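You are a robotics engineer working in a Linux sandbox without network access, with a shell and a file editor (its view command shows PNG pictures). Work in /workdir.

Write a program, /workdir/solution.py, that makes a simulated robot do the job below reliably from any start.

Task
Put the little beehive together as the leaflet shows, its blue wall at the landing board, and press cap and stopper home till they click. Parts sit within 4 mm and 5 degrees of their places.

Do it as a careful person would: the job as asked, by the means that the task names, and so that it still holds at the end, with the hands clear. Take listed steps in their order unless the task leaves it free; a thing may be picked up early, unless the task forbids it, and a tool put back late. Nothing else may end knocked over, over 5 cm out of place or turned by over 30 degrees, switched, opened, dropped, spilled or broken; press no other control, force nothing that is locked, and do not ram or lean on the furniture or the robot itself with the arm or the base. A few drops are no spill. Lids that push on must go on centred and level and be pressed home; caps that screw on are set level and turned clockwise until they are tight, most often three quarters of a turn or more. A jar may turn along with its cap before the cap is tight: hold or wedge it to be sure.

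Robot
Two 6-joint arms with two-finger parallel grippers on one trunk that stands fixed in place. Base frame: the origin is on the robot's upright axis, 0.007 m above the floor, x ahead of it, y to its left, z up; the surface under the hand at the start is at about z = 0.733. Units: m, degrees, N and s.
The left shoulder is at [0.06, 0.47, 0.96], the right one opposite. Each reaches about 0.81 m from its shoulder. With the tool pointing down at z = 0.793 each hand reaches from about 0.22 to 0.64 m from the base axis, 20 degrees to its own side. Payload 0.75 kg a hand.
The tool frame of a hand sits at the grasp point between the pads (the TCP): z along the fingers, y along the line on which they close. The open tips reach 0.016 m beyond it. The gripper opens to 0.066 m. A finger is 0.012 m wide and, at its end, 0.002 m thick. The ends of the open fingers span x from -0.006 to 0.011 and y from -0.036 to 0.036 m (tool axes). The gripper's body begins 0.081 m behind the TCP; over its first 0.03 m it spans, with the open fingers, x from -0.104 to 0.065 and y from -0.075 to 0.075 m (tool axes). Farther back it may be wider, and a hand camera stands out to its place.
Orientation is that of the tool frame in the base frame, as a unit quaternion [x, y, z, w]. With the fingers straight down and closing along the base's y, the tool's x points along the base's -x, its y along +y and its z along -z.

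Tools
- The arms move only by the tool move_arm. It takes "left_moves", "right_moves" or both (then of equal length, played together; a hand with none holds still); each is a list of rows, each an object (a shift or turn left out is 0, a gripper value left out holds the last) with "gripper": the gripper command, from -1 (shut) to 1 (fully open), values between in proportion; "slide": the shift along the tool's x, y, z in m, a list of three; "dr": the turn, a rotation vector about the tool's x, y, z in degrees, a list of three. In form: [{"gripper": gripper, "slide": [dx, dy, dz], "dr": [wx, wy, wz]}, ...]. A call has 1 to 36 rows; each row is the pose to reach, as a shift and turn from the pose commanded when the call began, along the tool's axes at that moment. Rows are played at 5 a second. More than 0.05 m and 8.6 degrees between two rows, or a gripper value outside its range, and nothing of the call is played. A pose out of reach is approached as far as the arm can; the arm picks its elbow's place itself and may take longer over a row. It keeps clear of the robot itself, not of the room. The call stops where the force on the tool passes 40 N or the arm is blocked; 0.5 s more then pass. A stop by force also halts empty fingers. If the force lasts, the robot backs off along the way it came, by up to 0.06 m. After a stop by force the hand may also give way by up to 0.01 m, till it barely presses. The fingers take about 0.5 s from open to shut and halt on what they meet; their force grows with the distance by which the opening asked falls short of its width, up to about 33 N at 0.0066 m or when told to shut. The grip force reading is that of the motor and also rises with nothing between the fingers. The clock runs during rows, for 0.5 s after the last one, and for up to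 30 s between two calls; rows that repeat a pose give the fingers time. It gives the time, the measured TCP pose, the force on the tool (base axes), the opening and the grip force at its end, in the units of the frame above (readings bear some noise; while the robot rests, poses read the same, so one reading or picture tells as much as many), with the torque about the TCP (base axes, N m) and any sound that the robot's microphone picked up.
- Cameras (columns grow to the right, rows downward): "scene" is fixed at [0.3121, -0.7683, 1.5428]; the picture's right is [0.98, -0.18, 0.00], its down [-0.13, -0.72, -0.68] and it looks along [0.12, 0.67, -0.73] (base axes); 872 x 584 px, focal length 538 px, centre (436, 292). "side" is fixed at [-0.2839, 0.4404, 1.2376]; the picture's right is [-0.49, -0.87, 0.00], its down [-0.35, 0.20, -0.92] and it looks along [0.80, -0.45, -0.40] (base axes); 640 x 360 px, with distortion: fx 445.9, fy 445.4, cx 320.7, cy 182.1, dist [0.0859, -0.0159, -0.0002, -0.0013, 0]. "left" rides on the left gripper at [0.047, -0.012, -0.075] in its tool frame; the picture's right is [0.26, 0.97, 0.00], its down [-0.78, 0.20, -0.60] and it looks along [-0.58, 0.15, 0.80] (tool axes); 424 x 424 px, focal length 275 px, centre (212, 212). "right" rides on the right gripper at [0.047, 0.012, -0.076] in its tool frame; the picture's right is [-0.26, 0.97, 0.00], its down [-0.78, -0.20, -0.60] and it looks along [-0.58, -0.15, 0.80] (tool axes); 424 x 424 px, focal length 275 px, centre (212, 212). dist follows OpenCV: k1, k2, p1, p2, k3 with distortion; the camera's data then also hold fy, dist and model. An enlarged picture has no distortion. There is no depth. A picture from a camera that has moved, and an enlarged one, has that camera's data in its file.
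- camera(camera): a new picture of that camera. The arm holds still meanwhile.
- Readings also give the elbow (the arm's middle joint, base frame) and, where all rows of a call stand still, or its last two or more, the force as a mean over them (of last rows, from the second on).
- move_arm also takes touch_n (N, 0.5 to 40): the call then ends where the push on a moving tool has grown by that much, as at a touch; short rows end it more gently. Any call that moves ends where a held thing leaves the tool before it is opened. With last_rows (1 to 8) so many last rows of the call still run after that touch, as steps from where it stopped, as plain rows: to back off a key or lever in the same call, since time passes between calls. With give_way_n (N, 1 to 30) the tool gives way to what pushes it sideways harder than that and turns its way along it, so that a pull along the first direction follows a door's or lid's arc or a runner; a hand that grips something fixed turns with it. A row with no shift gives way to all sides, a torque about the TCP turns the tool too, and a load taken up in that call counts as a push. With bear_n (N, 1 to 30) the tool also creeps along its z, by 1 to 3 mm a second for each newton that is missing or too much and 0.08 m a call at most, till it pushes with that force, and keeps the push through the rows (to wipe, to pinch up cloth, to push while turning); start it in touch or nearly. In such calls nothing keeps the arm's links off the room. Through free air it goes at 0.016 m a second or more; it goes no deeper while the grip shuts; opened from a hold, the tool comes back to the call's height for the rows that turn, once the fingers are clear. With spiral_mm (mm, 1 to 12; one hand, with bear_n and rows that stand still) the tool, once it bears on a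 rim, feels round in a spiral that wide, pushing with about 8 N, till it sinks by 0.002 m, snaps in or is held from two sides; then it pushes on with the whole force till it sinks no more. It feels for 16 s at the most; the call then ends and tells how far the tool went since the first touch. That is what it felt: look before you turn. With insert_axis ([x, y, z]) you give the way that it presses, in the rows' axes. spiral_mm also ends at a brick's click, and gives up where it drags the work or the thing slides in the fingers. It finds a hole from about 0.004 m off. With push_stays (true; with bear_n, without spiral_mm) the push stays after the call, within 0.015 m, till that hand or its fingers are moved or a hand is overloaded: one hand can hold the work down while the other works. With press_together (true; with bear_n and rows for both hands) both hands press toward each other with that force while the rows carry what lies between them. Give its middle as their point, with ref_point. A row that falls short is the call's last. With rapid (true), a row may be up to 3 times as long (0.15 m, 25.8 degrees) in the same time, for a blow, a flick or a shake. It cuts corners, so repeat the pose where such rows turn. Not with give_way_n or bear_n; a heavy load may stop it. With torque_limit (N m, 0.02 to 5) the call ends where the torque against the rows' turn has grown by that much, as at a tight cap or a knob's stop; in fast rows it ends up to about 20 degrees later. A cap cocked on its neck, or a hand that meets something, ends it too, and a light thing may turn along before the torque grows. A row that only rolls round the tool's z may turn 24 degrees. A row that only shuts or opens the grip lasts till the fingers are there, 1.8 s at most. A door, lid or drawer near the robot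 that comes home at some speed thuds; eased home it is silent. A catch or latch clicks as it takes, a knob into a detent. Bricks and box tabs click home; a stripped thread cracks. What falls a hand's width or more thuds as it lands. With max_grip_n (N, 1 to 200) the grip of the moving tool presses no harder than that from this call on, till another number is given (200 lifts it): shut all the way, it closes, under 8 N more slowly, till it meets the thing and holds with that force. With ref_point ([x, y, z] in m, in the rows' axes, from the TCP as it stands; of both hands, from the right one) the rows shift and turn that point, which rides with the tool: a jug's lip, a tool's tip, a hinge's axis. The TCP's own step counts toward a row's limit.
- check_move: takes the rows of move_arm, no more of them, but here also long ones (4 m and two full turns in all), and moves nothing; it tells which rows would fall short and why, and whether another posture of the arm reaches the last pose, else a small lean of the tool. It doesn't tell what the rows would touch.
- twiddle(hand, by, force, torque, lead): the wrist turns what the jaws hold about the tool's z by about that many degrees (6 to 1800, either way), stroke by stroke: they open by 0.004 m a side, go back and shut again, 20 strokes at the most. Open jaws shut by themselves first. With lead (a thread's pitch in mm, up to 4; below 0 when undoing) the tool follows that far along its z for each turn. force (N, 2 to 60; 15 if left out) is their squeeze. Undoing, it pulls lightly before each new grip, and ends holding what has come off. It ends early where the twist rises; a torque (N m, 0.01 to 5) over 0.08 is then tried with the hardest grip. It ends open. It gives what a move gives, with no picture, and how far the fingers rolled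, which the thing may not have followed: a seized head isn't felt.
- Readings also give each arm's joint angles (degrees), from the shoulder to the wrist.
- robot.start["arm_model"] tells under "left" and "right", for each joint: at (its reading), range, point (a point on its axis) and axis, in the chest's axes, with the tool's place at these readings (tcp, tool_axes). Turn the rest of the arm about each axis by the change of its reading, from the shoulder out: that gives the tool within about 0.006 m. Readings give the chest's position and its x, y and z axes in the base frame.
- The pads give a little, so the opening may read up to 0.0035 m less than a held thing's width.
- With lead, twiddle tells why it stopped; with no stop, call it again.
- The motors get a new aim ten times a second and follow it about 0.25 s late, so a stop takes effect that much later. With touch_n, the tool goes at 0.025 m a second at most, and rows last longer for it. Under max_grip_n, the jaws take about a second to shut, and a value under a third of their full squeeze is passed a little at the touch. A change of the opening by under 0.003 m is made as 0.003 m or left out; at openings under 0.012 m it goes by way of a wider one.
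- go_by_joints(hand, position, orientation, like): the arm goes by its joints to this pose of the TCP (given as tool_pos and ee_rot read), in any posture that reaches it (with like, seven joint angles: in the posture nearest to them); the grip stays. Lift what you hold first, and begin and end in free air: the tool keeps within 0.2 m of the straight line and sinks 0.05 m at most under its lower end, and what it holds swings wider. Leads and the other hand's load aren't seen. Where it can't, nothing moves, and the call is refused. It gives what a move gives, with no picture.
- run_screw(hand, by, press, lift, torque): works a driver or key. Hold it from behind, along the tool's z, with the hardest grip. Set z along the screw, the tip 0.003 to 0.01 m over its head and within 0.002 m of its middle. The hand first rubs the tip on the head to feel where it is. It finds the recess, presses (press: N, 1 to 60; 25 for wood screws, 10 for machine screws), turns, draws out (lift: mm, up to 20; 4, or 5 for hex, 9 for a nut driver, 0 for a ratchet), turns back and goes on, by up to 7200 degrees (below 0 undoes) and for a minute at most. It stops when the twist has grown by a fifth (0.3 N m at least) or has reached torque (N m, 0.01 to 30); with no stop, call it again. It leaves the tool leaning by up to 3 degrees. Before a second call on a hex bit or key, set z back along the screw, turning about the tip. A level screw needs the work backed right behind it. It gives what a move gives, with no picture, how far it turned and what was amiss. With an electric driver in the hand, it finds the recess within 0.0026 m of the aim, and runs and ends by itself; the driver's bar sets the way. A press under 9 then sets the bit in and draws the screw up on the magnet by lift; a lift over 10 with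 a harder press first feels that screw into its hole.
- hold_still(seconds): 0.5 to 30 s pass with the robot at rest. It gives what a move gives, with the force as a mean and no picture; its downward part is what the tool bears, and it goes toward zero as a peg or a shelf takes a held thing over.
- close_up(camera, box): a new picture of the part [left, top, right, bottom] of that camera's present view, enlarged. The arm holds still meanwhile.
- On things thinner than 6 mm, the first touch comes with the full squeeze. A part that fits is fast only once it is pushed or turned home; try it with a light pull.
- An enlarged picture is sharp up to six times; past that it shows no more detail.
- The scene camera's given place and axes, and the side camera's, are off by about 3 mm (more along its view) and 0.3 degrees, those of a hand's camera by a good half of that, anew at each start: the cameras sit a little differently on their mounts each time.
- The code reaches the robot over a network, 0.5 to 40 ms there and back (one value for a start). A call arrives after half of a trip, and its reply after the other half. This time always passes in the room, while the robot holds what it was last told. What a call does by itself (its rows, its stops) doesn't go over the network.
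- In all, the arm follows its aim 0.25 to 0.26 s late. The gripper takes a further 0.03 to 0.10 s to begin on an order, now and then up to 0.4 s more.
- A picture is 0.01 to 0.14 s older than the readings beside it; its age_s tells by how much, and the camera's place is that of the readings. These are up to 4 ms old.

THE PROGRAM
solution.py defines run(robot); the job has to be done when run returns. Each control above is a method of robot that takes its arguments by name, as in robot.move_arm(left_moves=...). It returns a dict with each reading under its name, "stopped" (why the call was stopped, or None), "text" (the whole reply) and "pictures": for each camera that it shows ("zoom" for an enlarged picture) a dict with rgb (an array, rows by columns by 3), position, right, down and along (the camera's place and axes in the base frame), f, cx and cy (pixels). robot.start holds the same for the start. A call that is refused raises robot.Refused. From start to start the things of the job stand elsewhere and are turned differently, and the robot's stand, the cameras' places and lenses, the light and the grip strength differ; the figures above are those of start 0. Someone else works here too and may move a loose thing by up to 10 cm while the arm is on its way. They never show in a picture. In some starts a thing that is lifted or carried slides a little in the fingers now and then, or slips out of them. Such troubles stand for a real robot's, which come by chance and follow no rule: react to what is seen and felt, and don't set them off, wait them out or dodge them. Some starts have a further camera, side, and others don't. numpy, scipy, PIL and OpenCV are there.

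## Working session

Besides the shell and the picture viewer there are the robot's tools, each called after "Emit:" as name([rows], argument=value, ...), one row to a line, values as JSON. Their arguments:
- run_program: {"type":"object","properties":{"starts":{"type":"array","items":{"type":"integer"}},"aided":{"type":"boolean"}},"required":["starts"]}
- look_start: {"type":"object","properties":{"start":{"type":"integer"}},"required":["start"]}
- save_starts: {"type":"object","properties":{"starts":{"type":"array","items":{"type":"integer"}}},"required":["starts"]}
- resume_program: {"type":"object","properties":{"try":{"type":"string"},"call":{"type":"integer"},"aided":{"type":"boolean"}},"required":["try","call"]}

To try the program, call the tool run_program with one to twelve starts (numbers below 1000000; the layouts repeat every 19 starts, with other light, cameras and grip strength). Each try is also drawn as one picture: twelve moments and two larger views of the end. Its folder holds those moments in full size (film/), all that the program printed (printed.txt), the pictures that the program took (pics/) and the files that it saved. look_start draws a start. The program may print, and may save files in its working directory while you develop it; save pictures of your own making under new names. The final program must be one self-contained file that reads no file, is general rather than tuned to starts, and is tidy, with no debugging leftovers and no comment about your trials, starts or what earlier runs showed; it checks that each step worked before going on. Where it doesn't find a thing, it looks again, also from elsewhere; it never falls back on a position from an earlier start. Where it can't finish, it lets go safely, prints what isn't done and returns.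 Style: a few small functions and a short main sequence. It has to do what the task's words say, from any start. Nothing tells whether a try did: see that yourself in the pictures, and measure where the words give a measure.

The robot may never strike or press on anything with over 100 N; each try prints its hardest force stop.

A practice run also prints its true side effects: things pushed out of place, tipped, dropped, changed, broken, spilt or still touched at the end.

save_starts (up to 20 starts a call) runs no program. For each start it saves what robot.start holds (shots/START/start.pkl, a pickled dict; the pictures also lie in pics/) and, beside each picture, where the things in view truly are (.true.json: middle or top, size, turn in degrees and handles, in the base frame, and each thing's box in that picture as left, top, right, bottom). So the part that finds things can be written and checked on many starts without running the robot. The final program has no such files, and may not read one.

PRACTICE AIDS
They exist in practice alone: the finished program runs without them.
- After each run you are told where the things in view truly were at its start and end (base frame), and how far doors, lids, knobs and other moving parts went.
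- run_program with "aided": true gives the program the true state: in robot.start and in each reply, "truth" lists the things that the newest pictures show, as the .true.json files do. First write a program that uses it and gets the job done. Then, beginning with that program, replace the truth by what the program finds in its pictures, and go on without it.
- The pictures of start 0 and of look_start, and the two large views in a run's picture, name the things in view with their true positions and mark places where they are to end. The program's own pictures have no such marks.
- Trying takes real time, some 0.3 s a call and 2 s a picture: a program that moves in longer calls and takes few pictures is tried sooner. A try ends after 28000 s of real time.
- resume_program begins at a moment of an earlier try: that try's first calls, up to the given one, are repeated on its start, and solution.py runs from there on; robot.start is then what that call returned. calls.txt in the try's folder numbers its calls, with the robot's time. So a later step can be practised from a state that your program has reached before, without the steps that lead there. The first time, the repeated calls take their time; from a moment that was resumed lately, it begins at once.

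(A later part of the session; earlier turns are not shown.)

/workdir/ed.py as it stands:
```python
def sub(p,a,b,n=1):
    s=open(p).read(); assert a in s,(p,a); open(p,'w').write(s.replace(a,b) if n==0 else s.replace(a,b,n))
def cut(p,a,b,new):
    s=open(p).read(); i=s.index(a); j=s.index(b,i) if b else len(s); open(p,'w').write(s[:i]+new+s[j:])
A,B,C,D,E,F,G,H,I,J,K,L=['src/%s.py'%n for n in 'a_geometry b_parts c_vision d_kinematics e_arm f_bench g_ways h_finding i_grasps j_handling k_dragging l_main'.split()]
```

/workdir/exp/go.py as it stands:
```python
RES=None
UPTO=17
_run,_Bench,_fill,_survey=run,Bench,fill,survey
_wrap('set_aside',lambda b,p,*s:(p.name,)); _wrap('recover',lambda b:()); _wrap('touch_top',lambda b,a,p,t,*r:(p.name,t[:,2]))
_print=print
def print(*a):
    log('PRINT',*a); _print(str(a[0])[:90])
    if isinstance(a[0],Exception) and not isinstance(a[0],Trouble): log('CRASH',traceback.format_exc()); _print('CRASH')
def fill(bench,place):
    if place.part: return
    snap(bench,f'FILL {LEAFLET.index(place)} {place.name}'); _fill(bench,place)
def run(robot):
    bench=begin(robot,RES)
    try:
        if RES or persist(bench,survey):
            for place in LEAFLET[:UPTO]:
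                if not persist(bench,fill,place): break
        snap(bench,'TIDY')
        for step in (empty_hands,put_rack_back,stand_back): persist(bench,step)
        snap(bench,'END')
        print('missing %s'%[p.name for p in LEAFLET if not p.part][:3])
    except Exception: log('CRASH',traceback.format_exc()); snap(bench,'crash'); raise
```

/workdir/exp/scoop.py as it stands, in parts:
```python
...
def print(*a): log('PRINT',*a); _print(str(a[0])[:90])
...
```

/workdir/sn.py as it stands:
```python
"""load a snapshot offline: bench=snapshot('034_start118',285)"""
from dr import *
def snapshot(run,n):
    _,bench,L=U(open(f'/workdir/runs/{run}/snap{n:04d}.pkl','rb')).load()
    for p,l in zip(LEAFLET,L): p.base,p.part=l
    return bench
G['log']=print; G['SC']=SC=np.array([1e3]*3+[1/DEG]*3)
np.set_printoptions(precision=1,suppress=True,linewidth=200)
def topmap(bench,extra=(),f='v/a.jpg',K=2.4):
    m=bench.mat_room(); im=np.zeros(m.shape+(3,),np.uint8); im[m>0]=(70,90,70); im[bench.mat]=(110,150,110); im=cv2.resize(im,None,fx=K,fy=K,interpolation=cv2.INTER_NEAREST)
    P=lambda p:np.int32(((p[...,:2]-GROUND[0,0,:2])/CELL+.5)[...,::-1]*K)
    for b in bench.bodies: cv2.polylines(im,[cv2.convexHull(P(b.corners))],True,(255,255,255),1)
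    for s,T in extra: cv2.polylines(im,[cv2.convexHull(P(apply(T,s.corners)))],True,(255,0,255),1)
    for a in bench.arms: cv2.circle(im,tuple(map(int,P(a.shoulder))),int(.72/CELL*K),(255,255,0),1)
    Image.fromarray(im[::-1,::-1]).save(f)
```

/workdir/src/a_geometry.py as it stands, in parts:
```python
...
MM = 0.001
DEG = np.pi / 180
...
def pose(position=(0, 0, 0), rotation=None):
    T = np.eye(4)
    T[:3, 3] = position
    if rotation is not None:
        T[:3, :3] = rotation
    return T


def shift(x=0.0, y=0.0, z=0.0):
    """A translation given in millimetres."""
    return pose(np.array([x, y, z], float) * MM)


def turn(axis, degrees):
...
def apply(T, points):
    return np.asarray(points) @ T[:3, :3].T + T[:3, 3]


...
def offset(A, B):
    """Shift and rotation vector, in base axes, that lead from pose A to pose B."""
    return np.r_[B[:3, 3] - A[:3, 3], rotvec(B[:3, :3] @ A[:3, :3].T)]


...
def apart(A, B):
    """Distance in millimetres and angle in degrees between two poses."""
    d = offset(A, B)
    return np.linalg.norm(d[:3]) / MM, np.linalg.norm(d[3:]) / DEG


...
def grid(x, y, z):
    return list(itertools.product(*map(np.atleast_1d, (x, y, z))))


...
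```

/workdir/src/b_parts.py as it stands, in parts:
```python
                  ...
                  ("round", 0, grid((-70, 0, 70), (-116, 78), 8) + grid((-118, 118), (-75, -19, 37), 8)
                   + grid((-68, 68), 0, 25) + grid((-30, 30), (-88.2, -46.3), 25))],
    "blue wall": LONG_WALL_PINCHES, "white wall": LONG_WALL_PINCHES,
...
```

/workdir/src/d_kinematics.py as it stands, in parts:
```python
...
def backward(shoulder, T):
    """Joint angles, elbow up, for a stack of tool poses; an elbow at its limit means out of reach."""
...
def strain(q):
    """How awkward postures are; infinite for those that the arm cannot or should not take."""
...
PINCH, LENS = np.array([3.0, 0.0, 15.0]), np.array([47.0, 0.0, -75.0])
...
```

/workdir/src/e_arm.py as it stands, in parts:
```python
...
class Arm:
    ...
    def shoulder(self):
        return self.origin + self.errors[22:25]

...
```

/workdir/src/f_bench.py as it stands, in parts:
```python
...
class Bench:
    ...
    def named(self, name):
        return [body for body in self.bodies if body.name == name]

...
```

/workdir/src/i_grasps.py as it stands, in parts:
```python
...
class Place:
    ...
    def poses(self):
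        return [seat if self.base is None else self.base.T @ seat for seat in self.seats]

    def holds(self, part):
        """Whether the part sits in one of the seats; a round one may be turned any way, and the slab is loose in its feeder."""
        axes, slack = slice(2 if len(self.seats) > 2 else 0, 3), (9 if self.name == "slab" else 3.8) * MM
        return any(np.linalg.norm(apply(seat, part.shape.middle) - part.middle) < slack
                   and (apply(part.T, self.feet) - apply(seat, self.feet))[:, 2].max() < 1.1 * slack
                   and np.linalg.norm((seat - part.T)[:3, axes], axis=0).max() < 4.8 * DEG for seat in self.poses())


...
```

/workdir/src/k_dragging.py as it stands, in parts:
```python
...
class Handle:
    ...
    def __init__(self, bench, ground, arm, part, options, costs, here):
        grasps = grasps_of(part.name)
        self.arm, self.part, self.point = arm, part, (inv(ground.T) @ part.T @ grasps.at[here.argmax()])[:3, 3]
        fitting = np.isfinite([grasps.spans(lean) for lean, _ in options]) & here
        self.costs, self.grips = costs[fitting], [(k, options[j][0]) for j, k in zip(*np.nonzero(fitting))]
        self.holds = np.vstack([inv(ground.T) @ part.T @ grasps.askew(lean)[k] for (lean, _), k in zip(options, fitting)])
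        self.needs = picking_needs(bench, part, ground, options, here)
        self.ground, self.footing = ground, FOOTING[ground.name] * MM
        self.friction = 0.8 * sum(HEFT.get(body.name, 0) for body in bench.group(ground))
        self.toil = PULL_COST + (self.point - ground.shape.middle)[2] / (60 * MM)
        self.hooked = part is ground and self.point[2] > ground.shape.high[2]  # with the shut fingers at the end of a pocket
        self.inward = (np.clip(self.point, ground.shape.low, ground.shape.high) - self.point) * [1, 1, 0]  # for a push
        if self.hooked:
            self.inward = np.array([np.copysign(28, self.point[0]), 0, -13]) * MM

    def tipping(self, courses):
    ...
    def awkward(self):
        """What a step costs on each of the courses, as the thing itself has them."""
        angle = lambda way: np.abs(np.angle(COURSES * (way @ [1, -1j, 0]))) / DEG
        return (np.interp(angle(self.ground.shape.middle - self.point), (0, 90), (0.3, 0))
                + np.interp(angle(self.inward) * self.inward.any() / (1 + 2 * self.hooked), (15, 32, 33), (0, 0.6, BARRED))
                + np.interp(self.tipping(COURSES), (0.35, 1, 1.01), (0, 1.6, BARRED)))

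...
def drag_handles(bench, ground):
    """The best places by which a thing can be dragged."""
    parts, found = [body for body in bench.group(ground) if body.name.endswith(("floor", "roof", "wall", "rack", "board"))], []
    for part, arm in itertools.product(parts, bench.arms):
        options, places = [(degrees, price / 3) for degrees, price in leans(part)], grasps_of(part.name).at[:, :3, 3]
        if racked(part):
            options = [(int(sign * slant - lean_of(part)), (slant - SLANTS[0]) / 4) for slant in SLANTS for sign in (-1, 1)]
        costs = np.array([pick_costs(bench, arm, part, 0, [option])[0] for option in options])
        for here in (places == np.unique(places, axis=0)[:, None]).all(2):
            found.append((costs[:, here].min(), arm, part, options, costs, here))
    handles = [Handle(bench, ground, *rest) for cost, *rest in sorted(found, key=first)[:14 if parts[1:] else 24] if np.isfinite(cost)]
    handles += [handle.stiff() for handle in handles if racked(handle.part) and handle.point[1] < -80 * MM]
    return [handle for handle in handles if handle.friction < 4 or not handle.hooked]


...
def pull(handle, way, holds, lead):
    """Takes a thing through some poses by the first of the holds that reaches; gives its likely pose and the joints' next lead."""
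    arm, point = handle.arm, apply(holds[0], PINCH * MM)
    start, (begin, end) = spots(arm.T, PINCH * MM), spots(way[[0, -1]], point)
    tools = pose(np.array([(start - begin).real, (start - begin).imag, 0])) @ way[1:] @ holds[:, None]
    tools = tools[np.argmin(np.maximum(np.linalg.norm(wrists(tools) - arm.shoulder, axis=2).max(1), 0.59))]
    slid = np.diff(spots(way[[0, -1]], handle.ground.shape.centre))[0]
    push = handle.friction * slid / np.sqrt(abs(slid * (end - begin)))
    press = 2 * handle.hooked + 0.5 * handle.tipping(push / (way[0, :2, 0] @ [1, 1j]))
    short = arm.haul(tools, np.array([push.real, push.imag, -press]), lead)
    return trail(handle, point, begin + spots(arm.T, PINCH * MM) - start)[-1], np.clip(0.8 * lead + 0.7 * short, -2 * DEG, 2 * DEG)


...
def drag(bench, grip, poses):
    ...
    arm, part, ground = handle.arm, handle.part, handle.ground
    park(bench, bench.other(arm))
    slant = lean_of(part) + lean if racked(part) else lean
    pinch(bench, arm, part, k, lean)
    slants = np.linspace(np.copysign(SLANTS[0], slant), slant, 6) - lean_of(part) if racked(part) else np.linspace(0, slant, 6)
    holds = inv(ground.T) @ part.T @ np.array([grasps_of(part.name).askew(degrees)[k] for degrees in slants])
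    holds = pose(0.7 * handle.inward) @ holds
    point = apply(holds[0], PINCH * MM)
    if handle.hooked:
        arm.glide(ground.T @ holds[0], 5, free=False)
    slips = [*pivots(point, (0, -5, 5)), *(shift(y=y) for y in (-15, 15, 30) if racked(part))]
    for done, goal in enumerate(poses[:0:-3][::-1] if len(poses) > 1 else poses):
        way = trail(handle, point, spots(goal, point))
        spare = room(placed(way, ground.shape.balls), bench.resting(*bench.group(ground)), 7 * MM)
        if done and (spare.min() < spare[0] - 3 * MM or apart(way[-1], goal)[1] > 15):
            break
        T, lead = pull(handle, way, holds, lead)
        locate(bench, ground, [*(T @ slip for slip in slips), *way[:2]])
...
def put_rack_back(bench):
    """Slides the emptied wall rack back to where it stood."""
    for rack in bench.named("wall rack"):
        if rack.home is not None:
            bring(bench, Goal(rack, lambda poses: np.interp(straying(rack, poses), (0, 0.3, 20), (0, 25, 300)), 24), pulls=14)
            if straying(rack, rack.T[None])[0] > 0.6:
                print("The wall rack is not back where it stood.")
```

View /workdir/v/a.jpg

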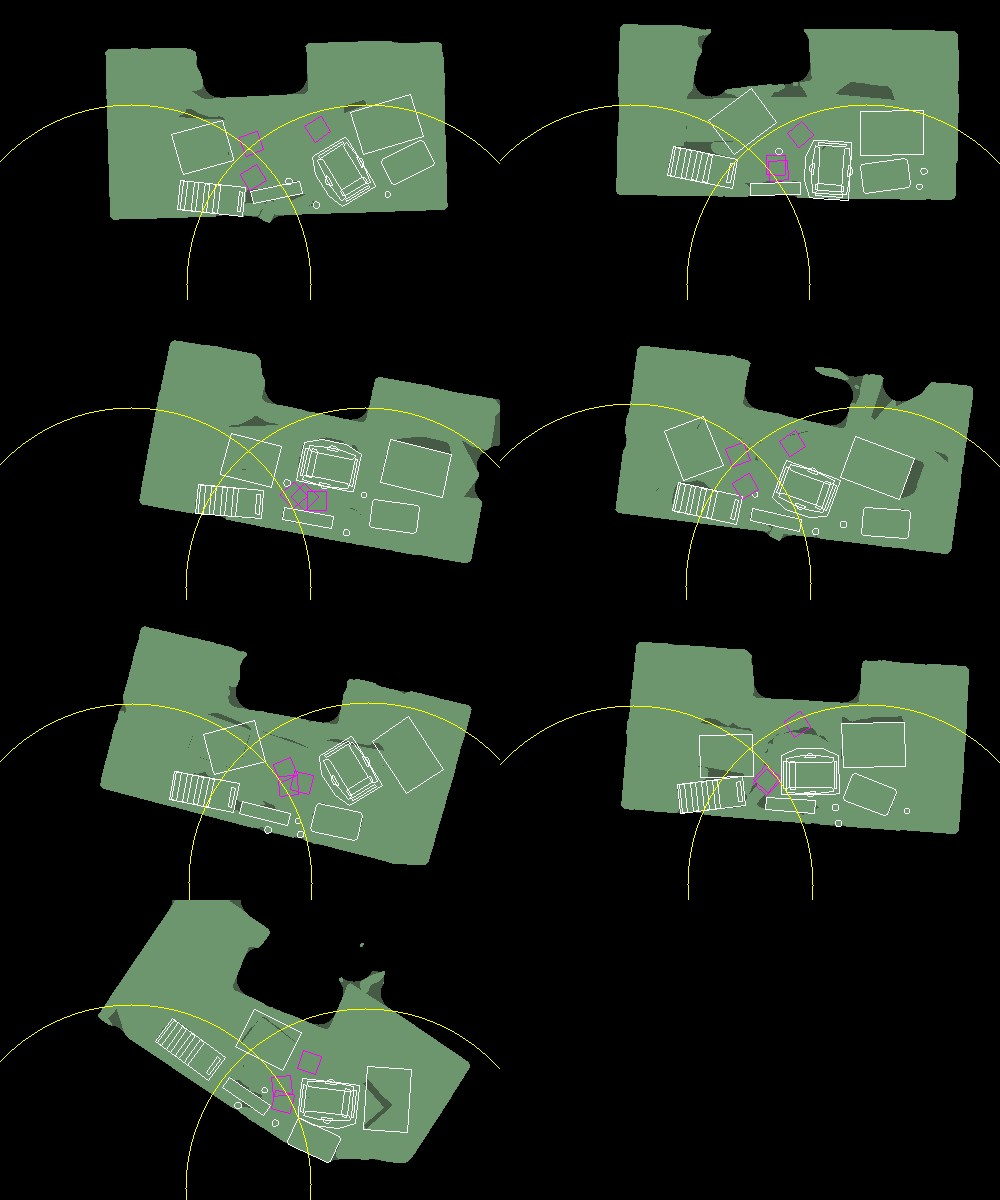

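View /workdir/runs/069_start185/film.png

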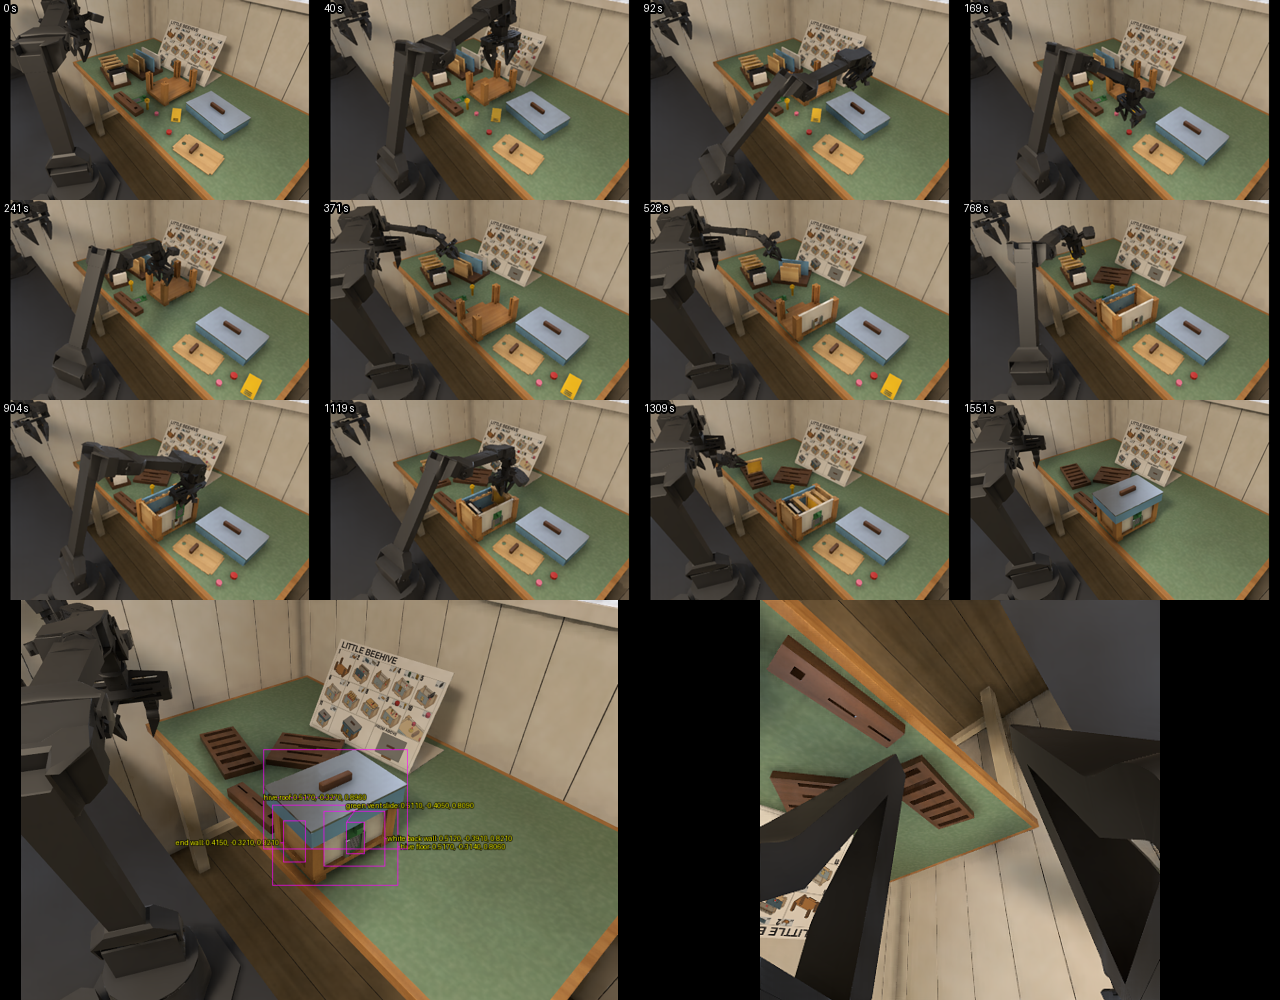

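```bash
cd /workdir && cat src/d_kinematics.py; sed -n 1,233p src/e_arm.py
```

```text
# ---------------------------------------------------------------- kinematics

UPPER_ARM, FOREARM, HAND_LENGTH, CRANK = 0.3059, 0.3, 0.1998, 11.31 * DEG
LIMITS = np.array([[-175, -104, 11.31, -175, -105, -175], [175, 70, 178, 175, 126, 175]]) * DEG
STIFFNESS = np.array([75, 265, 230, 45, 50, 15])  # N m per radian


def about(axis, angles):
    """A stack of rotations about one axis."""
    i, j = {"y": (2, 0), "z": (0, 1)}[axis]
    R = np.broadcast_to(np.eye(3), np.shape(angles) + (3, 3)).copy()
    R[..., i, i] = R[..., j, j] = np.cos(angles)
    R[..., j, i] = np.sin(angles)
    R[..., i, j] = -R[..., j, i]
    return R


def forward(shoulder, q):
    """Tool poses, elbows and wrists for a stack of joint angles."""
    q = np.moveaxis(np.asarray(q), -1, 0)
    waist = about("z", q[0])
    elbow = shoulder + UPPER_ARM * (waist @ about("y", q[1] + CRANK))[..., 2]
    forearm = waist @ about("y", q[1] + q[2])
    wrist = elbow + FOREARM * forearm[..., 2]
    T = np.broadcast_to(np.eye(4), q.shape[1:] + (4, 4)).copy()
    T[..., :3, :3] = forearm @ about("z", q[3]) @ about("y", q[4]) @ about("z", q[5])
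    T[..., :3, 3] = wrist + HAND_LENGTH * T[..., :3, 2]
    return T, elbow, wrist


def backward(shoulder, T):
    """Joint angles, elbow up, for a stack of tool poses; an elbow at its limit means out of reach."""
    w = T[..., :3, 3] - HAND_LENGTH * T[..., :3, 2] - shoulder
    span = (w * w).sum(-1)
    bend = np.arccos(np.clip((span - UPPER_ARM ** 2 - FOREARM ** 2) / (2 * UPPER_ARM * FOREARM), -1, 1))
    q0 = np.arctan2(w[..., 1], w[..., 0])
    q1 = (np.arctan2(np.hypot(w[..., 0], w[..., 1]), w[..., 2]) - CRANK
          - np.arctan2(FOREARM * np.sin(bend), UPPER_ARM + FOREARM * np.cos(bend)))
    R = np.swapaxes(about("z", q0) @ about("y", q1 + bend + CRANK), -1, -2) @ T[..., :3, :3]
    return np.stack([q0, q1, bend + CRANK, np.arctan2(R[..., 1, 2], R[..., 0, 2]),
                     np.arccos(np.clip(R[..., 2, 2], -1, 1)), np.arctan2(R[..., 2, 1], -R[..., 2, 0])], -1)


def jacobian(shoulder, q):
    T = forward(shoulder, np.vstack([q, q + 1e-5 * np.eye(6)]))[0]
    return np.array([offset(T[0], moved) for moved in T[1:]]).T / 1e-5


def strain(q):
    """How awkward postures are; infinite for those that the arm cannot or should not take."""
    d = q / DEG
    allowed = (((q > LIMITS[0] + 3 * DEG) & (q < LIMITS[1] - 3 * DEG)).all(-1) & (d[..., 1] > -20) & (d[..., 2] > 29)
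               & (d[..., 2] < 162) & (d[..., 4] > 15) & (np.abs(d[..., 3]) < 135) & (np.abs(d[..., 0]) < 110))
    cost = ((np.maximum(55 - d[..., 2], 0) / 20) ** 2 + (np.maximum(35 - d[..., 4], 0) / 15) ** 2
            + (np.maximum(d[..., 1] - 60, 0) / 6) ** 2 + (np.maximum(d[..., 4] - 112, 0) / 8) ** 2
            + (np.maximum(np.abs(d[..., 5]) - 155, 0) / 12) ** 2 + (d[..., 3] / 200) ** 2 + (d[..., 5] / 400) ** 2)
    return np.where(allowed, cost, np.inf)


def shoulder_torque(shoulder, q, weight):
    """What the shoulder bears (N m) at these postures with a weight in the hand."""
    T, elbow, wrist = forward(shoulder, q)
    return np.linalg.norm((np.stack([elbow, wrist, T[..., :3, 3]], -2) - shoulder)[..., :2], axis=-1) @ [10, 8, 4 + weight]


def burden(shoulder, q, weight):
    """How hard it is to raise the arm from these postures with a weight in the hand."""
    return np.interp(shoulder_torque(shoulder, q, weight), (11.3, 11.8, 12.05, 13), (0, 1.5, 10, 40)) * (weight > 2)


# ---------------------------------------------------------------- the robot's own shape (millimetres)

def finger_tip(sign, half_gap, paint):
    sections = ((16.5, (-1.9, 8.0), (0, 1.3)), (-27.5, (-17.6, 16.8), (4.3, 21.1)))
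    return Solid([(x, sign * (half_gap + y), z) for z, xs, ys in sections for x in xs for y in ys], paint)


def finger_root(sign, half_gap):
    sections = ((-27, (-18, 17), (4, 21.5)), (-45, (-24, 28), (5, 25)), (-72, (-20, 22), (5, 25)))
    return Solid([(x, sign * (half_gap + y), z) for z, xs, ys in sections for x in xs for y in ys], "robot")


OPEN_FINGERS = Shape([part for s in (-1, 1) for part in (finger_tip(s, 33, "black"), finger_root(s, 33))])
FINGERS = {s: Shape([finger_tip(s, 0, "robot"), finger_root(s, 0)]) for s in (-1, 1)}
PALM = Shape([box(18, 76, (-100, -73), "robot"), box((-38, 22), 40, (-225, -100), "robot"),
              box((18, 65), 22, (-95, -70), "robot"), box((-114, -38), 25, (-135, -90), "robot")])
LINK = Shape([box(30, 30, (-30, 330), "robot")])
PINCH, LENS = np.array([3.0, 0.0, 15.0]), np.array([47.0, 0.0, -75.0])
FINGER_BALLS = np.array([(x, y, z, r) for z, r, y, xs in (
    (15, 1.5, 0.9, (-0.5, 6.5)), (10, 2, 2.4, (-2, 7)), (4, 3, 4.1, (-3.5, 2, 7.5)), (-3, 4, 6, (-5, 1.5, 8)),
    (-11, 6, 8.2, (-6, 1, 8)), (-21, 8, 11, (-8, 8)), (-33, 11, 13.5, (-10, 10)), (-47, 13, 15, (-14, 0, 16)),
    (-64, 14, 15, (-9, 9))) for x in xs])
PALM_BALLS = np.array([(0, y, -87, 24) for y in range(-63, 64, 21)] + [
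    (32, 0, -86, 22), (52, -11, -82, 18), (52, 11, -82, 18), (-10, 0, -120, 42), (-8, 0, -160, 48), (0, 0, -200, 52),
    (-55, 0, -118, 24), (-82, -8, -114, 27), (-82, 8, -114, 27), (-97, -8, -108, 26), (-97, 8, -108, 26)])


def hand_balls(gap):
    """Balls (x, y, z, radius) that cover the hand, in the tool frame, for one finger gap or for each of many."""
    finger = FINGER_BALLS + np.multiply.outer(gap, [[0, 0.5, 0, 0]])
    palm = np.broadcast_to(PALM_BALLS, np.shape(gap) + PALM_BALLS.shape)
    return np.concatenate([finger, finger * [1, -1, 1, 1], palm], -2) * MM


def placed(T, balls):
    """Balls carried to each of a stack of poses."""
    centres = balls[..., :3] @ np.swapaxes(T[..., :3, :3], -1, -2) + T[..., None, :3, 3]
    return np.concatenate([centres, np.broadcast_to(balls[..., 3:], centres.shape[:-1] + (1,))], -1)


def arm_balls(shoulder, q, hand):
    """Balls that cover the whole arm, for a stack of postures."""
    T, elbow, wrist = forward(shoulder, q)
    share = np.linspace(0, 0.85, 6)[:, None]
    links = np.concatenate([elbow[:, None] + share * (end - elbow)[:, None] for end in (wrist, shoulder)], 1)
    return np.concatenate([placed(T, hand), np.concatenate([links, np.full_like(links[..., :1], 0.045)], -1)], 1)


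def room(balls, bodies, enough=0.05):
    """For each set of balls, the least distance to the bodies."""
    flat = balls.reshape(-1, 4).T.copy()
    least = np.full(flat.shape[1], enough)
    for body in bodies:
        shape = body.shape
        local = body.T[:3, :3].T @ (flat[:3] - body.middle[:, None])
        near = np.nonzero((np.abs(local) - (shape.high - shape.middle)[:, None]).max(0) < flat[3] + enough)[0]
        local, radius, best = local.take(near, 1), flat[3, near], least[near]
        for middle, half in shape.blocks if len(near) else ():
            d = np.abs(local - (middle - shape.middle)[:, None]) - half[:, None]
            best = np.minimum(best, np.sqrt((np.maximum(d, 0) ** 2).sum(0)) + np.minimum(d.max(0), 0) - radius)
        least[near] = best
    return least.reshape(balls.shape[:-1]).min(-1)


def room_between(a, b):
    """The least distance between sets of balls."""
    p, q = a[..., :3], b[..., :3]
    square = (p * p).sum(-1)[..., :, None] + (q * q).sum(-1)[..., None, :] - 2 * p @ np.swapaxes(q, -1, -2)
    return (np.sqrt(np.abs(square)) - a[..., :, None, 3] - b[..., None, :, 3]).min((-1, -2))
# ---------------------------------------------------------------- one arm

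class Friction:
    """A joint rests anywhere in a band about its command; this keeps track of the bands' middles and half widths."""

    HALF = np.array([0.1, 0.8, 0.3, 0.2, 0.2, 0.2]) * DEG
    DRIFT = np.array([[0.08, 0.2, 0.25, 0.15, 0.2, 0.1], [0.01, 0.07, 0.04, 0.02, 0.02, 0.02]]).T * DEG

    def __init__(self):
        self.bands = np.c_[np.zeros(6), self.HALF]
        self.covariance = np.eye(2) * np.c_[np.full(6, DEG), self.HALF / 2][:, None] ** 2

    def lag(self, sense, torque):
        """How far the joints trail their commands, when they turn forward (1), back (-1) or are to rest (0).

        The shoulder's band sinks and widens with the torque on it.
        """
        sag = 0.157 * (torque - 4) - 0.069 * (torque - 7) * sense[1]
        return self.bands[:, 0] - sense * self.bands[:, 1] + np.eye(6)[1] * sag * DEG

    def learn(self, sense, miss, went):
        self.covariance += np.eye(2) * self.DRIFT[:, None] ** 2 * (0.02 + np.abs(went[:5]).max() / (30 * DEG))
        stuck = sense * went < 0.06 * DEG
        miss = np.clip(miss, -1.5 * DEG, 1.5 * DEG) - stuck * sense * self.HALF / 8
        for j in np.nonzero(sense)[0]:
            row = np.array([1, -sense[j]])
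            gain = self.covariance[j] @ row / (row @ self.covariance[j] @ row + (0.08 * DEG) ** 2)
            self.bands[j] += gain * miss[j]
            self.covariance[j] -= np.outer(gain, row @ self.covariance[j]) * (not stuck[j])
        self.bands[:, 1] = np.clip(self.bands[:, 1], 0, 2.5 * self.HALF)


def last_command(poses, text):
    """Where the command has got to on its way through some poses, by what the robot tells of a row that fell short."""
    if not (short := re.search(r"\(row (\d+):.*?short by ([\d.]+) m and ([\d.]+) degrees", text)):
        return poses[-1]
    goal, before, missing = poses[int(short[1])], poses[int(short[1]) - 1], np.array([float(short[2]) / MM, float(short[3])])
    return min(line(goal, before, 0.5, 0.1), key=lambda T: np.abs(missing - apart(T, goal)).sum())


class Arm:
    """Moves one hand to true poses, allowing for joint friction and for the errors of the readings."""

    LOCAL = np.r_[[0.6 * MM] * 3, [0.2 * DEG] * 3] ** 2
    PRIOR = np.r_[np.array([0.5, 0.8, 0.8, 1.5, 1.5, 1.2, 0.4, 0.4, 0.4, 0.4, 0.7, 0.3, 0.3, 0.3, 0.15, 0.15]) * DEG,
                  [8 * MM] * 3, [0.6 * MM] * 3] ** 2

    def __init__(self, robot, side):
        start = robot.start
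        self.robot, self.side = robot, side
        self.origin = start["chest position"] + np.array(start["arm_model"][side]["point"][1]) @ start["chest axes"]
        self.errors, self.covariance = np.zeros(28), np.diag(np.r_[self.LOCAL, self.PRIOR])
        self.friction, self.short = Friction(), np.zeros(6)  # by how much the joints last fell short while in touch
        self.held = self.hold = self.grasp = None  # the part in the hand, and the tool's pose in that part's frame now and at first
        self.clicked = self.thudded = self.shut = False
        self.note(start)
        self.aim = self.read
        view = View(start["pictures"][side])
        fit([view], [Body("fingers", OPEN_FINGERS, self.read)], [Play([view], spread(2, 0.2))], limits=(18, 9, 4), spacing=3)
        self.view, self.mount = view, inv(self.read) @ view.T

    @property
    def shoulder(self):
        return self.origin + self.errors[22:25]

    @property
    def load(self):
        return HEFT.get(self.held.name, 0) if self.held else 0

    @property
    def lens(self):
        self.view.T = self.T @ self.mount
        return self.view

    def note(self, reply):
        self.read = pose(reply[self.side + "_tool_pos"], Rotation.from_quat(reply[self.side + "_ee_rot"]).as_matrix())
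        self.q = backward(self.origin, self.read)
        self.gap = reply[self.side + "_finger_gap"] / MM
        self.force = np.array(reply[self.side + "_wrist_force"])
        self.T, self.moved = nudged(self.read, self.effects(self.q) @ self.errors), True
        if self.held:
            self.held.T = self.T @ inv(self.hold)

    def listen(self, reply):
        self.clicked |= "snap" in reply["text"] or "click" in reply["text"]
        self.thudded |= "thud" in reply["text"]

    def effects(self, q):
        """How each kind of error moves the tool: a local one, joint zeros and gains, base and tool."""
        T, J = forward(self.shoulder, q)[0], jacobian(self.shoulder, q)
        lean = np.vstack([np.cross(np.eye(3), T[:3, 3] - self.shoulder).T, np.eye(3)])
        tool = np.kron(np.eye(2), T[:3, :3])
        return np.hstack([np.eye(6), J, J * (q - [0, 0.5, 1.2, 0, 1.2, 0]), lean[:, :2], tool[:, 3:5],
                          np.eye(6)[:, :3], tool[:, :3]])

    def play(self, riders):
        """The play of the hand's pose, for the views and bodies that ride on it."""
        self.covariance[:6, :6] += np.diag(self.LOCAL) / 2
        A = self.effects(self.q)
        return Play(riders, np.linalg.cholesky(A @ self.covariance @ A.T), self.T[:3, 3])

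    def learn(self, play):
        """Takes in where the pictures have put that play."""
        A, before = self.effects(self.q), play.basis @ play.basis.T
        gain = self.covariance @ A.T @ inv(before)
        self.errors += gain @ (offset(self.read, nudged(self.T, play.basis @ play.amount)) - A @ self.errors)
        self.covariance -= gain @ (before - play.doubt) @ gain.T
        self.T, self.moved = nudged(self.read, A @ self.errors), False

    def joints_for(self, T):
        """The joint readings at which the hand truly has this pose."""
        q = backward(self.shoulder, T)
        for _ in range(2):
            q = backward(self.origin, nudged(T, -self.effects(q) @ self.errors))
        return q

    def send(self, aims, gap=None):
        """Plays commanded poses and sets the finger gap near their end."""
        for done in range(0, len(aims), 36):
            chunk = np.array(aims[done:done + 36])
            rows = [{"slide": D[:3, 3].tolist(), "dr": (rotvec(D[:3, :3]) / DEG).tolist()} for D in inv(self.aim) @ chunk]
            if gap is not None and done + 36 >= len(aims):
                rows[-3:][0]["gripper"] = float(np.clip(gap / 33 - 1, -1, 1))
                self.shut = gap == 0
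            reply = self.robot.move_arm(**{self.side + "_moves": rows})
            self.note(reply)
            self.listen(reply)
            self.aim = self.read if reply["stopped"] else last_command([self.aim, *chunk], reply["text"])
            if reply["stopped"] or np.greater(apart(self.aim, chunk[-1]), (8, 2)).any():
                raise Trouble(reply["stopped"] or f"the {self.side} hand falls short")

    def follow(self, postures, gap=None, free=True):
        """Goes through joint postures, each joint led by the lag that its friction causes."""
        before, mark, sense, aims, ordered = self.q, self.q, np.zeros(6), [self.aim], backward(self.origin, self.aim)
        for q in postures:
            moves = np.abs(q - mark) > 0.01 * DEG
            sense, mark = np.where(moves, np.sign(q - mark), sense), np.where(moves, q, mark)
            lag = self.friction.lag(sense, shoulder_torque(self.origin, q, self.load))
            last, ordered = ordered, np.clip(q - lag, LIMITS[0] + DEG, LIMITS[1])
            rows = int(abs(np.log(ordered[2] / last[2])) / 0.08) + 1  # a stretched elbow that bends fast reads as a blow
            for T in forward(self.origin, np.linspace(last, ordered, rows + 1)[1:])[0]:
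                aims += line(aims[-1], T, 48, 8.3)
        if apart(*aims[-2:])[0] < 2:  # the motors pass over so small a step unless the hand rolls as well
            aims.insert(-1, aims[-1] @ turn("z", -0.55 * (sense[5] or 1)))
        self.send(aims[1:], gap)
        keep = np.exp(-np.abs(self.q - before).max() / (40 * DEG))
        self.errors[:6] *= keep
        self.covariance[:6] *= keep
        self.covariance[:, :6] *= keep
        self.covariance[:6, :6] += np.diag(self.LOCAL) * (1 - keep ** 2)
        self.short = np.clip(postures[-1] - self.q, -DEG, DEG) * (not free)
        if free and np.linalg.norm(self.force) > 20 and apart(self.read, forward(self.origin, postures[-1])[0])[0] > 20:
            raise Trouble(f"the {self.side} hand has met something")
        if free:
            self.friction.learn(sense, self.q - ordered - lag, self.q - before)

    def bend_elbow(self):
        """Leaves full stretch; the hand tips down first, or the robot may bend the straight elbow the wrong way."""
        self.follow(self.q + np.array([(0, 0, 2, 0, 8, 0), (0, -1, 6, 0, 9, 0), (0, -10, 24, 0, 4, 0)]) * DEG, free=False)

    def glide(self, T, step=15, gap=None, free=True):
        """Moves in a straight line, by so many millimetres a row."""
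        self.follow([self.joints_for(P) for P in line(self.T, T, step, 5)], gap, free)

    def lever(self, q):
        """How the finger tips move with each joint."""
        J = jacobian(self.shoulder, q)
        return J[:3] + np.cross(J[3:].T, forward(self.shoulder, q)[0][:3, :3] @ PINCH * MM).T

    def haul(self, tools, forces, lead=0, step=6):
        """Goes through tool poses with the joints led so far that the finger tips push with these forces, and eases off.

        Gives by how much the joints still fell short.
        """
        stretches = zip([self.T, *tools], tools, np.broadcast_to(forces, (len(tools), 3)))
        rows = [(self.joints_for(T), force) for a, b, force in stretches for T in line(a, b, step, 3)]
        rows += rows[-1:] * max(5 - len(rows), 1)
        self.follow([q + min((k + 1) / 4, 1) * (lead + force @ self.lever(q) / STIFFNESS) for k, (q, force) in enumerate(rows)], free=False)
        log('   hauled', rows[-1][1], 'read', self.force, 'gap', self.gap, 'short', offset(self.T, tools[-1]) * SC)
        short = rows[-1][0] - self.q
        self.ease()
        return short

    def ease(self):
        """Stops pressing on what the hand touches."""
        self.follow([self.q], free=False)

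    def settle(self, T, points, slack, tries=12, free=True):
        """Creeps up on a pose till these points of the tool frame lie within the slack (mm, base axes)."""
        slack, goal, friction, least = np.broadcast_to(slack, 3) * MM, apply(T, points), copy.deepcopy(self.friction), np.inf
        for attempt in range(tries + 1):
            now = apply(self.T, points)
            miss, least = (goal - now) / slack, min(least, np.abs(goal - now).max())
            if free and np.abs(goal - now).max() > least + 5 * MM:
                self.friction = friction
                raise Trouble(f"the {self.side} hand has met something")
            if np.linalg.norm(miss, axis=1).max() < 1 + 0.08 * attempt or attempt == tries:
                break
            J = jacobian(self.shoulder, self.q)
            rows = np.vstack([(J[:3] + np.cross(J[3:].T, p - self.T[:3, 3]).T) / slack[:, None] for p in now])
            rows = np.vstack([rows / np.sqrt(len(now)), J[3:] / (0.6 * DEG)])
            want = np.r_[miss.ravel() / np.sqrt(len(now)), offset(self.T, T)[3:] / (0.6 * DEG)]
            self.follow([self.q + self.short + self.fewest_joints(rows, want)], free=free)
        return np.linalg.norm(miss, axis=1).max()

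    def fewest_joints(self, rows, want):
        """The joint step that best meets rows @ step = want, given that each joint that moves scatters."""
        best, scatter = (np.inf, None), (rows ** 2).sum(0) * (0.05 * DEG) ** 2
        for used in map(np.array, list(itertools.product((False, True), repeat=6))[1:]):
            A, step = rows[:, used], np.zeros(6)
            step[used] = np.linalg.solve(A.T @ A + np.eye(used.sum()) / (6 * DEG) ** 2, A.T @ want)
            cost = ((rows @ step - want) ** 2).sum() + scatter[used].sum()
            best = min(best, (cost, step), key=first)
        return best[1]

    def grip(self, gap):
        self.send([self.aim] * 2, gap)

    def bodies(self):
        """The arm as solids that hide things from the cameras."""
        _, elbow, wrist = forward(self.shoulder, self.q)
        waist = about("z", self.q[0])
        return [*(Body("finger", FINGERS[s], self.T @ shift(y=s * self.gap / 2)) for s in (-1, 1)),
                Body("palm", PALM, self.T),
                Body("forearm", LINK, pose(elbow, waist @ about("y", self.q[1] + self.q[2]))),
                Body("upper arm", LINK, pose(self.shoulder, waist @ about("y", self.q[1] + CRANK)))]

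    def balls(self, postures=None, gap=None):
        """Balls that cover the arm and its load."""
        hand = hand_balls(self.gap if gap is None else gap)
        if self.held:
            hand = np.vstack([hand, placed(inv(self.hold), self.held.shape.balls)])
        return arm_balls(self.shoulder, backward(self.shoulder, self.T[None]) if postures is None else postures, hand)
```

```bash
cd /workdir && export OMP_NUM_THREADS=1 OPENBLAS_NUM_THREADS=1 && cat > /tmp/e.py <<'E'
from sn import *
ims=[]
for run,n in (('069_start185',1773),('069_start201',1792),('069_start201',1895)):
    b=snapshot(run,n); r=b.named('wall rack')[0]; print(run,'table',b.table.T[2,3],'off',offset(r.home,r.T)*SC, 'mid',r.middle*1e3,'home mid',apply(r.home,r.shape.middle)*1e3)
    for a in b.arms:
        print(a.side,a.shoulder*1e3)
        for nm,T in (('now',r.T),('home',r.home)):
            c=apply(T,np.array([(-105,-103,10),(0,-103,10),(105,-103,10),(105,65,10),(-105,65,10)])*MM); print('  ',nm,np.linalg.norm((c-a.shoulder)[:,:2],axis=1)*1e3)
    topmap(b,[(r.shape,r.home)],'v/t.png',K=2); ims.append(np.array(Image.open('v/t.png'))[80:520,200:760])
a=b.arms[0]
for z in (8,25,100):
  for lean in (30,45,60,75,90):
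    R=np.arange(.5,.85,.002); T=np.array([pose(np.r_[a.shoulder[:2]+[x,0],b.table.T[2,3]+z*MM])@turn('y',180-lean)@turn('z',0)@shift(*-PINCH) for x in R])
    s=strain(backward(a.shoulder,T)); print(z,lean,'finite %.0f'%(R[np.isfinite(s)].max(initial=0)*1e3),'<5: %.0f'%(R[s<5].max(initial=0)*1e3), backward(a.shoulder,T)[np.isfinite(s)][-1:]/DEG)
Image.fromarray(np.hstack(ims)).save('v/a.jpg',quality=90)
E
PYTHONPATH=$PYTHONPATH:/workdir python3 /tmp/e.py
```

```text
069_start185 table 0.736985541947173 off [  -8.5 -104.5   -0.4    0.     0.    35.7] mid [712.   27.6 746.7] home mid [716.7 143.3 747.1]
left [ 59.7 476.6 960.4]
   now [667.3 769.4 872.2 919.3 727.9]
   home [615.6 663.9 724.4 862.1 772.9]
right [  59.7 -469.5  958.1]
   now [744.5 736.4 743.1 909.9 911. ]
   home [ 915.8  837.8  766.3  901.3 1031.4]
069_start201 table 0.7381361448182191 off [-104.2 -208.9   -0.5    0.     0.     6.4] mid [638.4 -76.4 747.3] home mid [743.7 134.3 747.8]
left [ 59.8 471.5 953.9]
   now [690.7 716.9 757.  910.8 856.5]
   home [701.3 679.3 673.2 841.2 863.8]
right [  42.2 -462.4  953.5]
   now [768.8 671.8 577.6 673.9 843.6]
   home [1004.   900.8  798.1  851.3 1046.7]
069_start201 table 0.7381361448182191 off [-59.2 -94.    0.1   0.    0.  -23.9] mid [690.1  46.  747.9] home mid [743.7 134.3 747.8]
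left [ 59.7 471.5 954.3]
   now [736.  684.2 645.4 807.3 881.4]
   home [701.4 679.4 673.3 841.3 863.9]
right [  42.2 -462.4  953.4]
   now [938.6 835.3 732.4 715.1 925.1]
   home [1004.   900.8  798.1  851.2 1046.7]
8 30 finite 692 <5: 692 [[ 0.  66.7 39.6  0.  43.7  0. ]]
8 45 finite 724 <5: 724 [[ 0.  66.4 47.   0.  21.6  0. ]]
8 60 finite 0 <5: 0 []
8 75 finite 0 <5: 0 []
8 90 finite 0 <5: 0 []
25 30 finite 696 <5: 696 [[ 0.  66.5 36.6  0.  46.9  0. ]]
25 45 finite 732 <5: 732 [[ 0.  66.8 42.6  0.  25.5  0. ]]
25 60 finite 0 <5: 0 []
25 75 finite 0 <5: 0 []
25 90 finite 0 <5: 0 []
100 30 finite 698 <5: 698 [[ 0.  62.4 30.4  0.  57.2  0. ]]
100 45 finite 746 <5: 746 [[ 0.  65.6 30.5  0.  39.   0. ]]
100 60 finite 776 <5: 776 [[ 0.  66.9 36.3  0.  16.8  0. ]]
100 75 finite 0 <5: 0 []
100 90 finite 0 <5: 0 []
```

View /workdir/v/a.jpg

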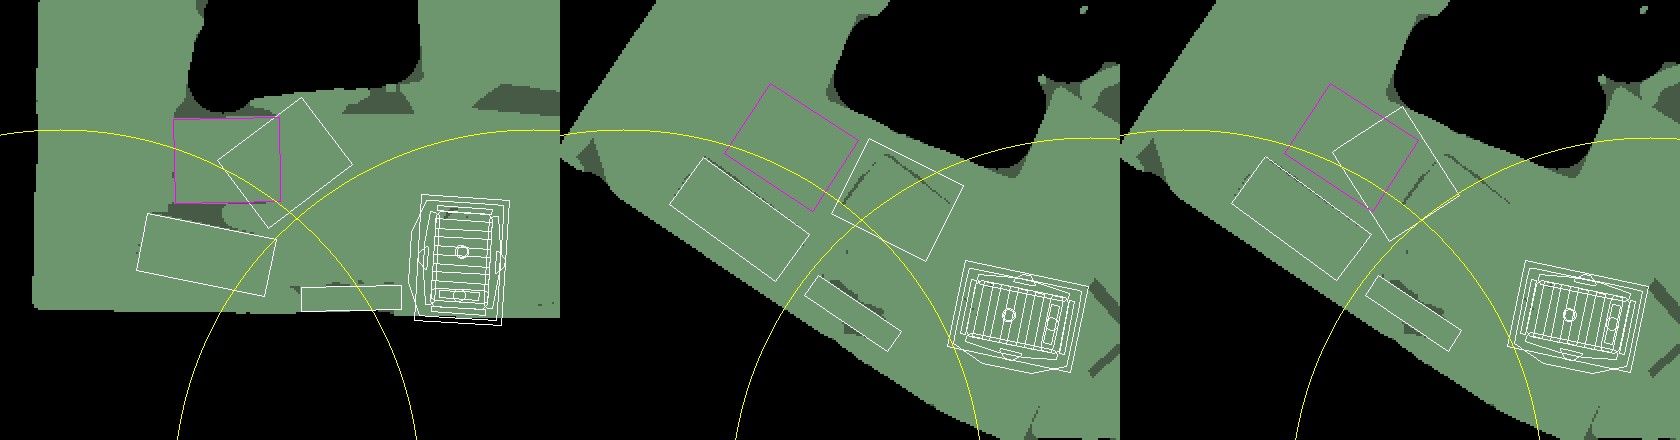

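```bash
cd /workdir && export OMP_NUM_THREADS=1 OPENBLAS_NUM_THREADS=1 && cat > /tmp/e.py <<'E'
from ed import *
sub('src/b_parts.py','''+ grid((-68, 68), 0, 25) + grid((-30, 30), (-88.2, -46.3), 25))],''','''+ grid((-82, 82), (-80, -30, 25), 25) + grid((-30, 30), -67, 25))],''')
p='src/k_dragging.py'
sub(p,'''        self.hooked = part is ground and self.point[2] > ground.shape.high[2]  # with the shut fingers at the end of a pocket
        self.inward = (np.clip(self.point, ground.shape.low, ground.shape.high) - self.point) * [1, 1, 0]  # for a push
        if self.hooked:
            self.inward = np.array([np.copysign(28, self.point[0]), 0, -13]) * MM
''','''        self.inward = (np.clip(self.point, ground.shape.low, ground.shape.high) - self.point) * (part is ground)  # for a push
        self.press = 15 * (self.inward[2] < 0)  # newtons, where the shut fingers bear on its top
''')
sub(p,'angle(self.inward) * self.inward.any() / (1 + 2 * self.hooked)','angle(self.inward) * self.inward[:2].any()')
sub(p,'not handle.hooked]','not handle.press]')
sub(p,'''@ way[1:] @ holds[:, None]''','''@ way[[0, 0, 0, 1, 2, 3] if handle.press else [1, 2, 3]] @ holds[:, None]''')
sub(p,'''    push = handle.friction * slid / np.sqrt(abs(slid * (end - begin)))
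    press = 2 * handle.hooked + 0.5''','''    push = handle.friction * slid / np.sqrt(abs(slid * (end - begin))) + 0.3 * handle.press * (end - begin) / abs(end - begin)
    press = handle.press + 0.5''')
sub(p,'    if handle.hooked:\n','    if handle.press:\n')
E
PYTHONPATH=$PYTHONPATH:/workdir python3 /tmp/e.py; grep -n hooked src/*; cat dr.py | head -20; cat build.py; cat > rk.py <<'E'
"""offline: put the wall rack back with ideal drags. python3 rk.py RUN:call ..."""
from sn import *
def fake(bench,grip,poses):
    h,k,lean=grip; T=h.ground.T@h.holds[h.grips.index((k,lean))]
    print('  drag',h.arm.side,h.point*1e3,len(poses),'lean %.0f'%np.degrees(np.arccos(-T[2,2])),backward(h.arm.shoulder,T)/DEG); h.ground.T=poses[-1]
G['drag']=fake
for a in sys.argv[1:]:
    run,n=a.split(':'); b=snapshot(run,int(n)); r=b.named('wall rack')[0]
    if r.home is None: continue
    off=lambda:'%.0f mm %.0f deg'%(np.linalg.norm(apply(r.home,r.shape.middle)-r.middle)*1e3,apart(r.home,r.T)[1])
    print(run,off()); put_rack_back(b); print('  ->',off(),flush=True)
E
python3 build.py exp/devkit.py exp/go.py; python3 rk.py 069_start185:1773 069_start201:1792 069_start201:1895; grep -H "SNAP TIDY" runs/0[3-6]*/log.txt | sed 's/runs.\(.*\).log.txt.*call \([0-9]*\).*/\1:\2/' | tr '\n' ' '
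```

```text
"""offline drop data"""
from dev import *
import dev,os
G=dev.__dict__
dec=lambda p:{**p,'rgb':cv2.imdecode(p['rgb'],1)}
DROPS=sorted(glob.glob('/workdir/runs/0*/drop*.pkl'),key=lambda f:(f.split('_')[0],int(f.split('start')[1].split('/')[0]),f))
class Rob:
    Refused=KeyError
    def load(s,d):
        s.pic=p=dec(d['pic']); s.K=K=4 if d['side']=='scene' else 2; s.big=cv2.resize(p['rgb'],None,fx=K,fy=K,interpolation=cv2.INTER_CUBIC)
        for t in map(dec,d['tiles']):
            a=p['f']*K/t['f']; M=np.array([[a,0,p['cx']*K-.5-a*(t['cx']-.5)],[0,a,p['cy']*K-.5-a*(t['cy']-.5)]])
            cv2.warpAffine(t['rgb'],M,s.big.shape[1::-1],s.big,cv2.INTER_LINEAR,cv2.BORDER_TRANSPARENT)
    def camera(s,camera): return dict(pictures={camera:s.pic})
    def close_up(s,camera,box):
        p=s.pic; h,w=p['rgb'].shape[:2]; l,t,r,b=box; z=min(w/(r-l),h/(b-t),1.5*s.K)
        im=cv2.resize(s.big[t*s.K:b*s.K,l*s.K:r*s.K],None,fx=z/s.K,fy=z/s.K,interpolation=cv2.INTER_AREA if z<s.K else cv2.INTER_CUBIC)
        return dict(pictures={'zoom':{**p,'rgb':im,'f':p['f']*z,'cx':(p['cx']-l)*z,'cy':(p['cy']-t)*z}})
class U(pickle.Unpickler):
    def persistent_load(s,k): return ROB if k=='robot' else G[k[6:]] if k.startswith('class ') else {**SHAPES,'TABLE':TABLE}[k]
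"""plain: final build (log lines stripped); with extra files: dev build"""
import glob,sys,re
def source(extra=None,main=True):
    fs=[f for f in sorted(glob.glob('/workdir/src/*.py'))]
    return '\n\n'.join(open(f).read().rstrip('\n')+'\n' for f in fs+(extra or []))
if __name__=='__main__':
    s=source(sys.argv[1:])
    if not sys.argv[1:]: s=re.sub(r'(?m)^ +log\(.*\n','',s)
    open('/workdir/solution.py','w').write(s)
069_start185 116 mm 36 deg
   drag plan wall rack merit 0.0 from 62.9 [  6.7  79.8 -29.1] 8 of 8 try 0 8872 []
  drag left [-82. -30.  25.] 8 lean 45 [-36.   62.5  53.2  25.1  21.9 -32.7]
  -> 27 mm 7 deg
069_start201 236 mm 6 deg
   drag plan wall rack merit 66.1 from 116.5 [ 22.4 101.6 -39. ] 2 of 11 try 19 39623 []
  drag right [ 82. -30.  25.] 2 lean 15 [  32.6   61.6   42.7   -8.2   62.8 -147.7]
   drag plan wall rack merit 62.8 from 108.1 [ 19.9  99.  -15.2] 8 of 8 try 9 39803 []
  drag left [-82. -80.  25.] 8 lean 45 [-37.   61.9  52.9   5.   20.3  -6.4]
   drag plan wall rack merit 36.7 from 62.8 [44.8 34.1 -4.8] 4 of 4 try 13 32612 []
  drag left [ 82. -30.  25.] 4 lean 45 [-47.   63.9  48.7  38.2  31.5 -53.8]
   drag plan wall rack merit 26.2 from 36.7 [21.7 18.  -2.5] 2 of 2 try 6 17869 []
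  drag left [118. -19.   8.] 2 lean 45 [-43.6  66.3  47.3  31.3  26.4 -42.3]
   drag plan wall rack merit 5.3 from 26.2 [22.4  4.   6.5] 10 of 10 try 1 12504 []
  drag left [ 82. -80.  25.] 10 lean 45 [-26.1  56.7  63.8 -50.3  28.2  69.7]
  -> 32 mm 17 deg
069_start201 103 mm 24 deg
The wall rack is not back where it stood.
  -> 103 mm 24 deg
030_start100:634 030_start98:646 031_start114:1192 031_start128:1129 068_start198:1756 069_start185:1773 069_start192:1418 069_start195:1565 069_start199:1506 069_start200:1525 069_start201:1792 
```

```bash
cd /workdir && echo "RES='/workdir/runs/069_start185/snap1773.pkl'" > exp/res.py && python3 build.py exp/devkit.py exp/go.py exp/res.py && tail -3 runs/069_start185/calls.txt | cut -c1-150
```

```text
1772 1545.6 s close_up
1773 1545.7 s close_up
1774 1550.7 s move_arm
```

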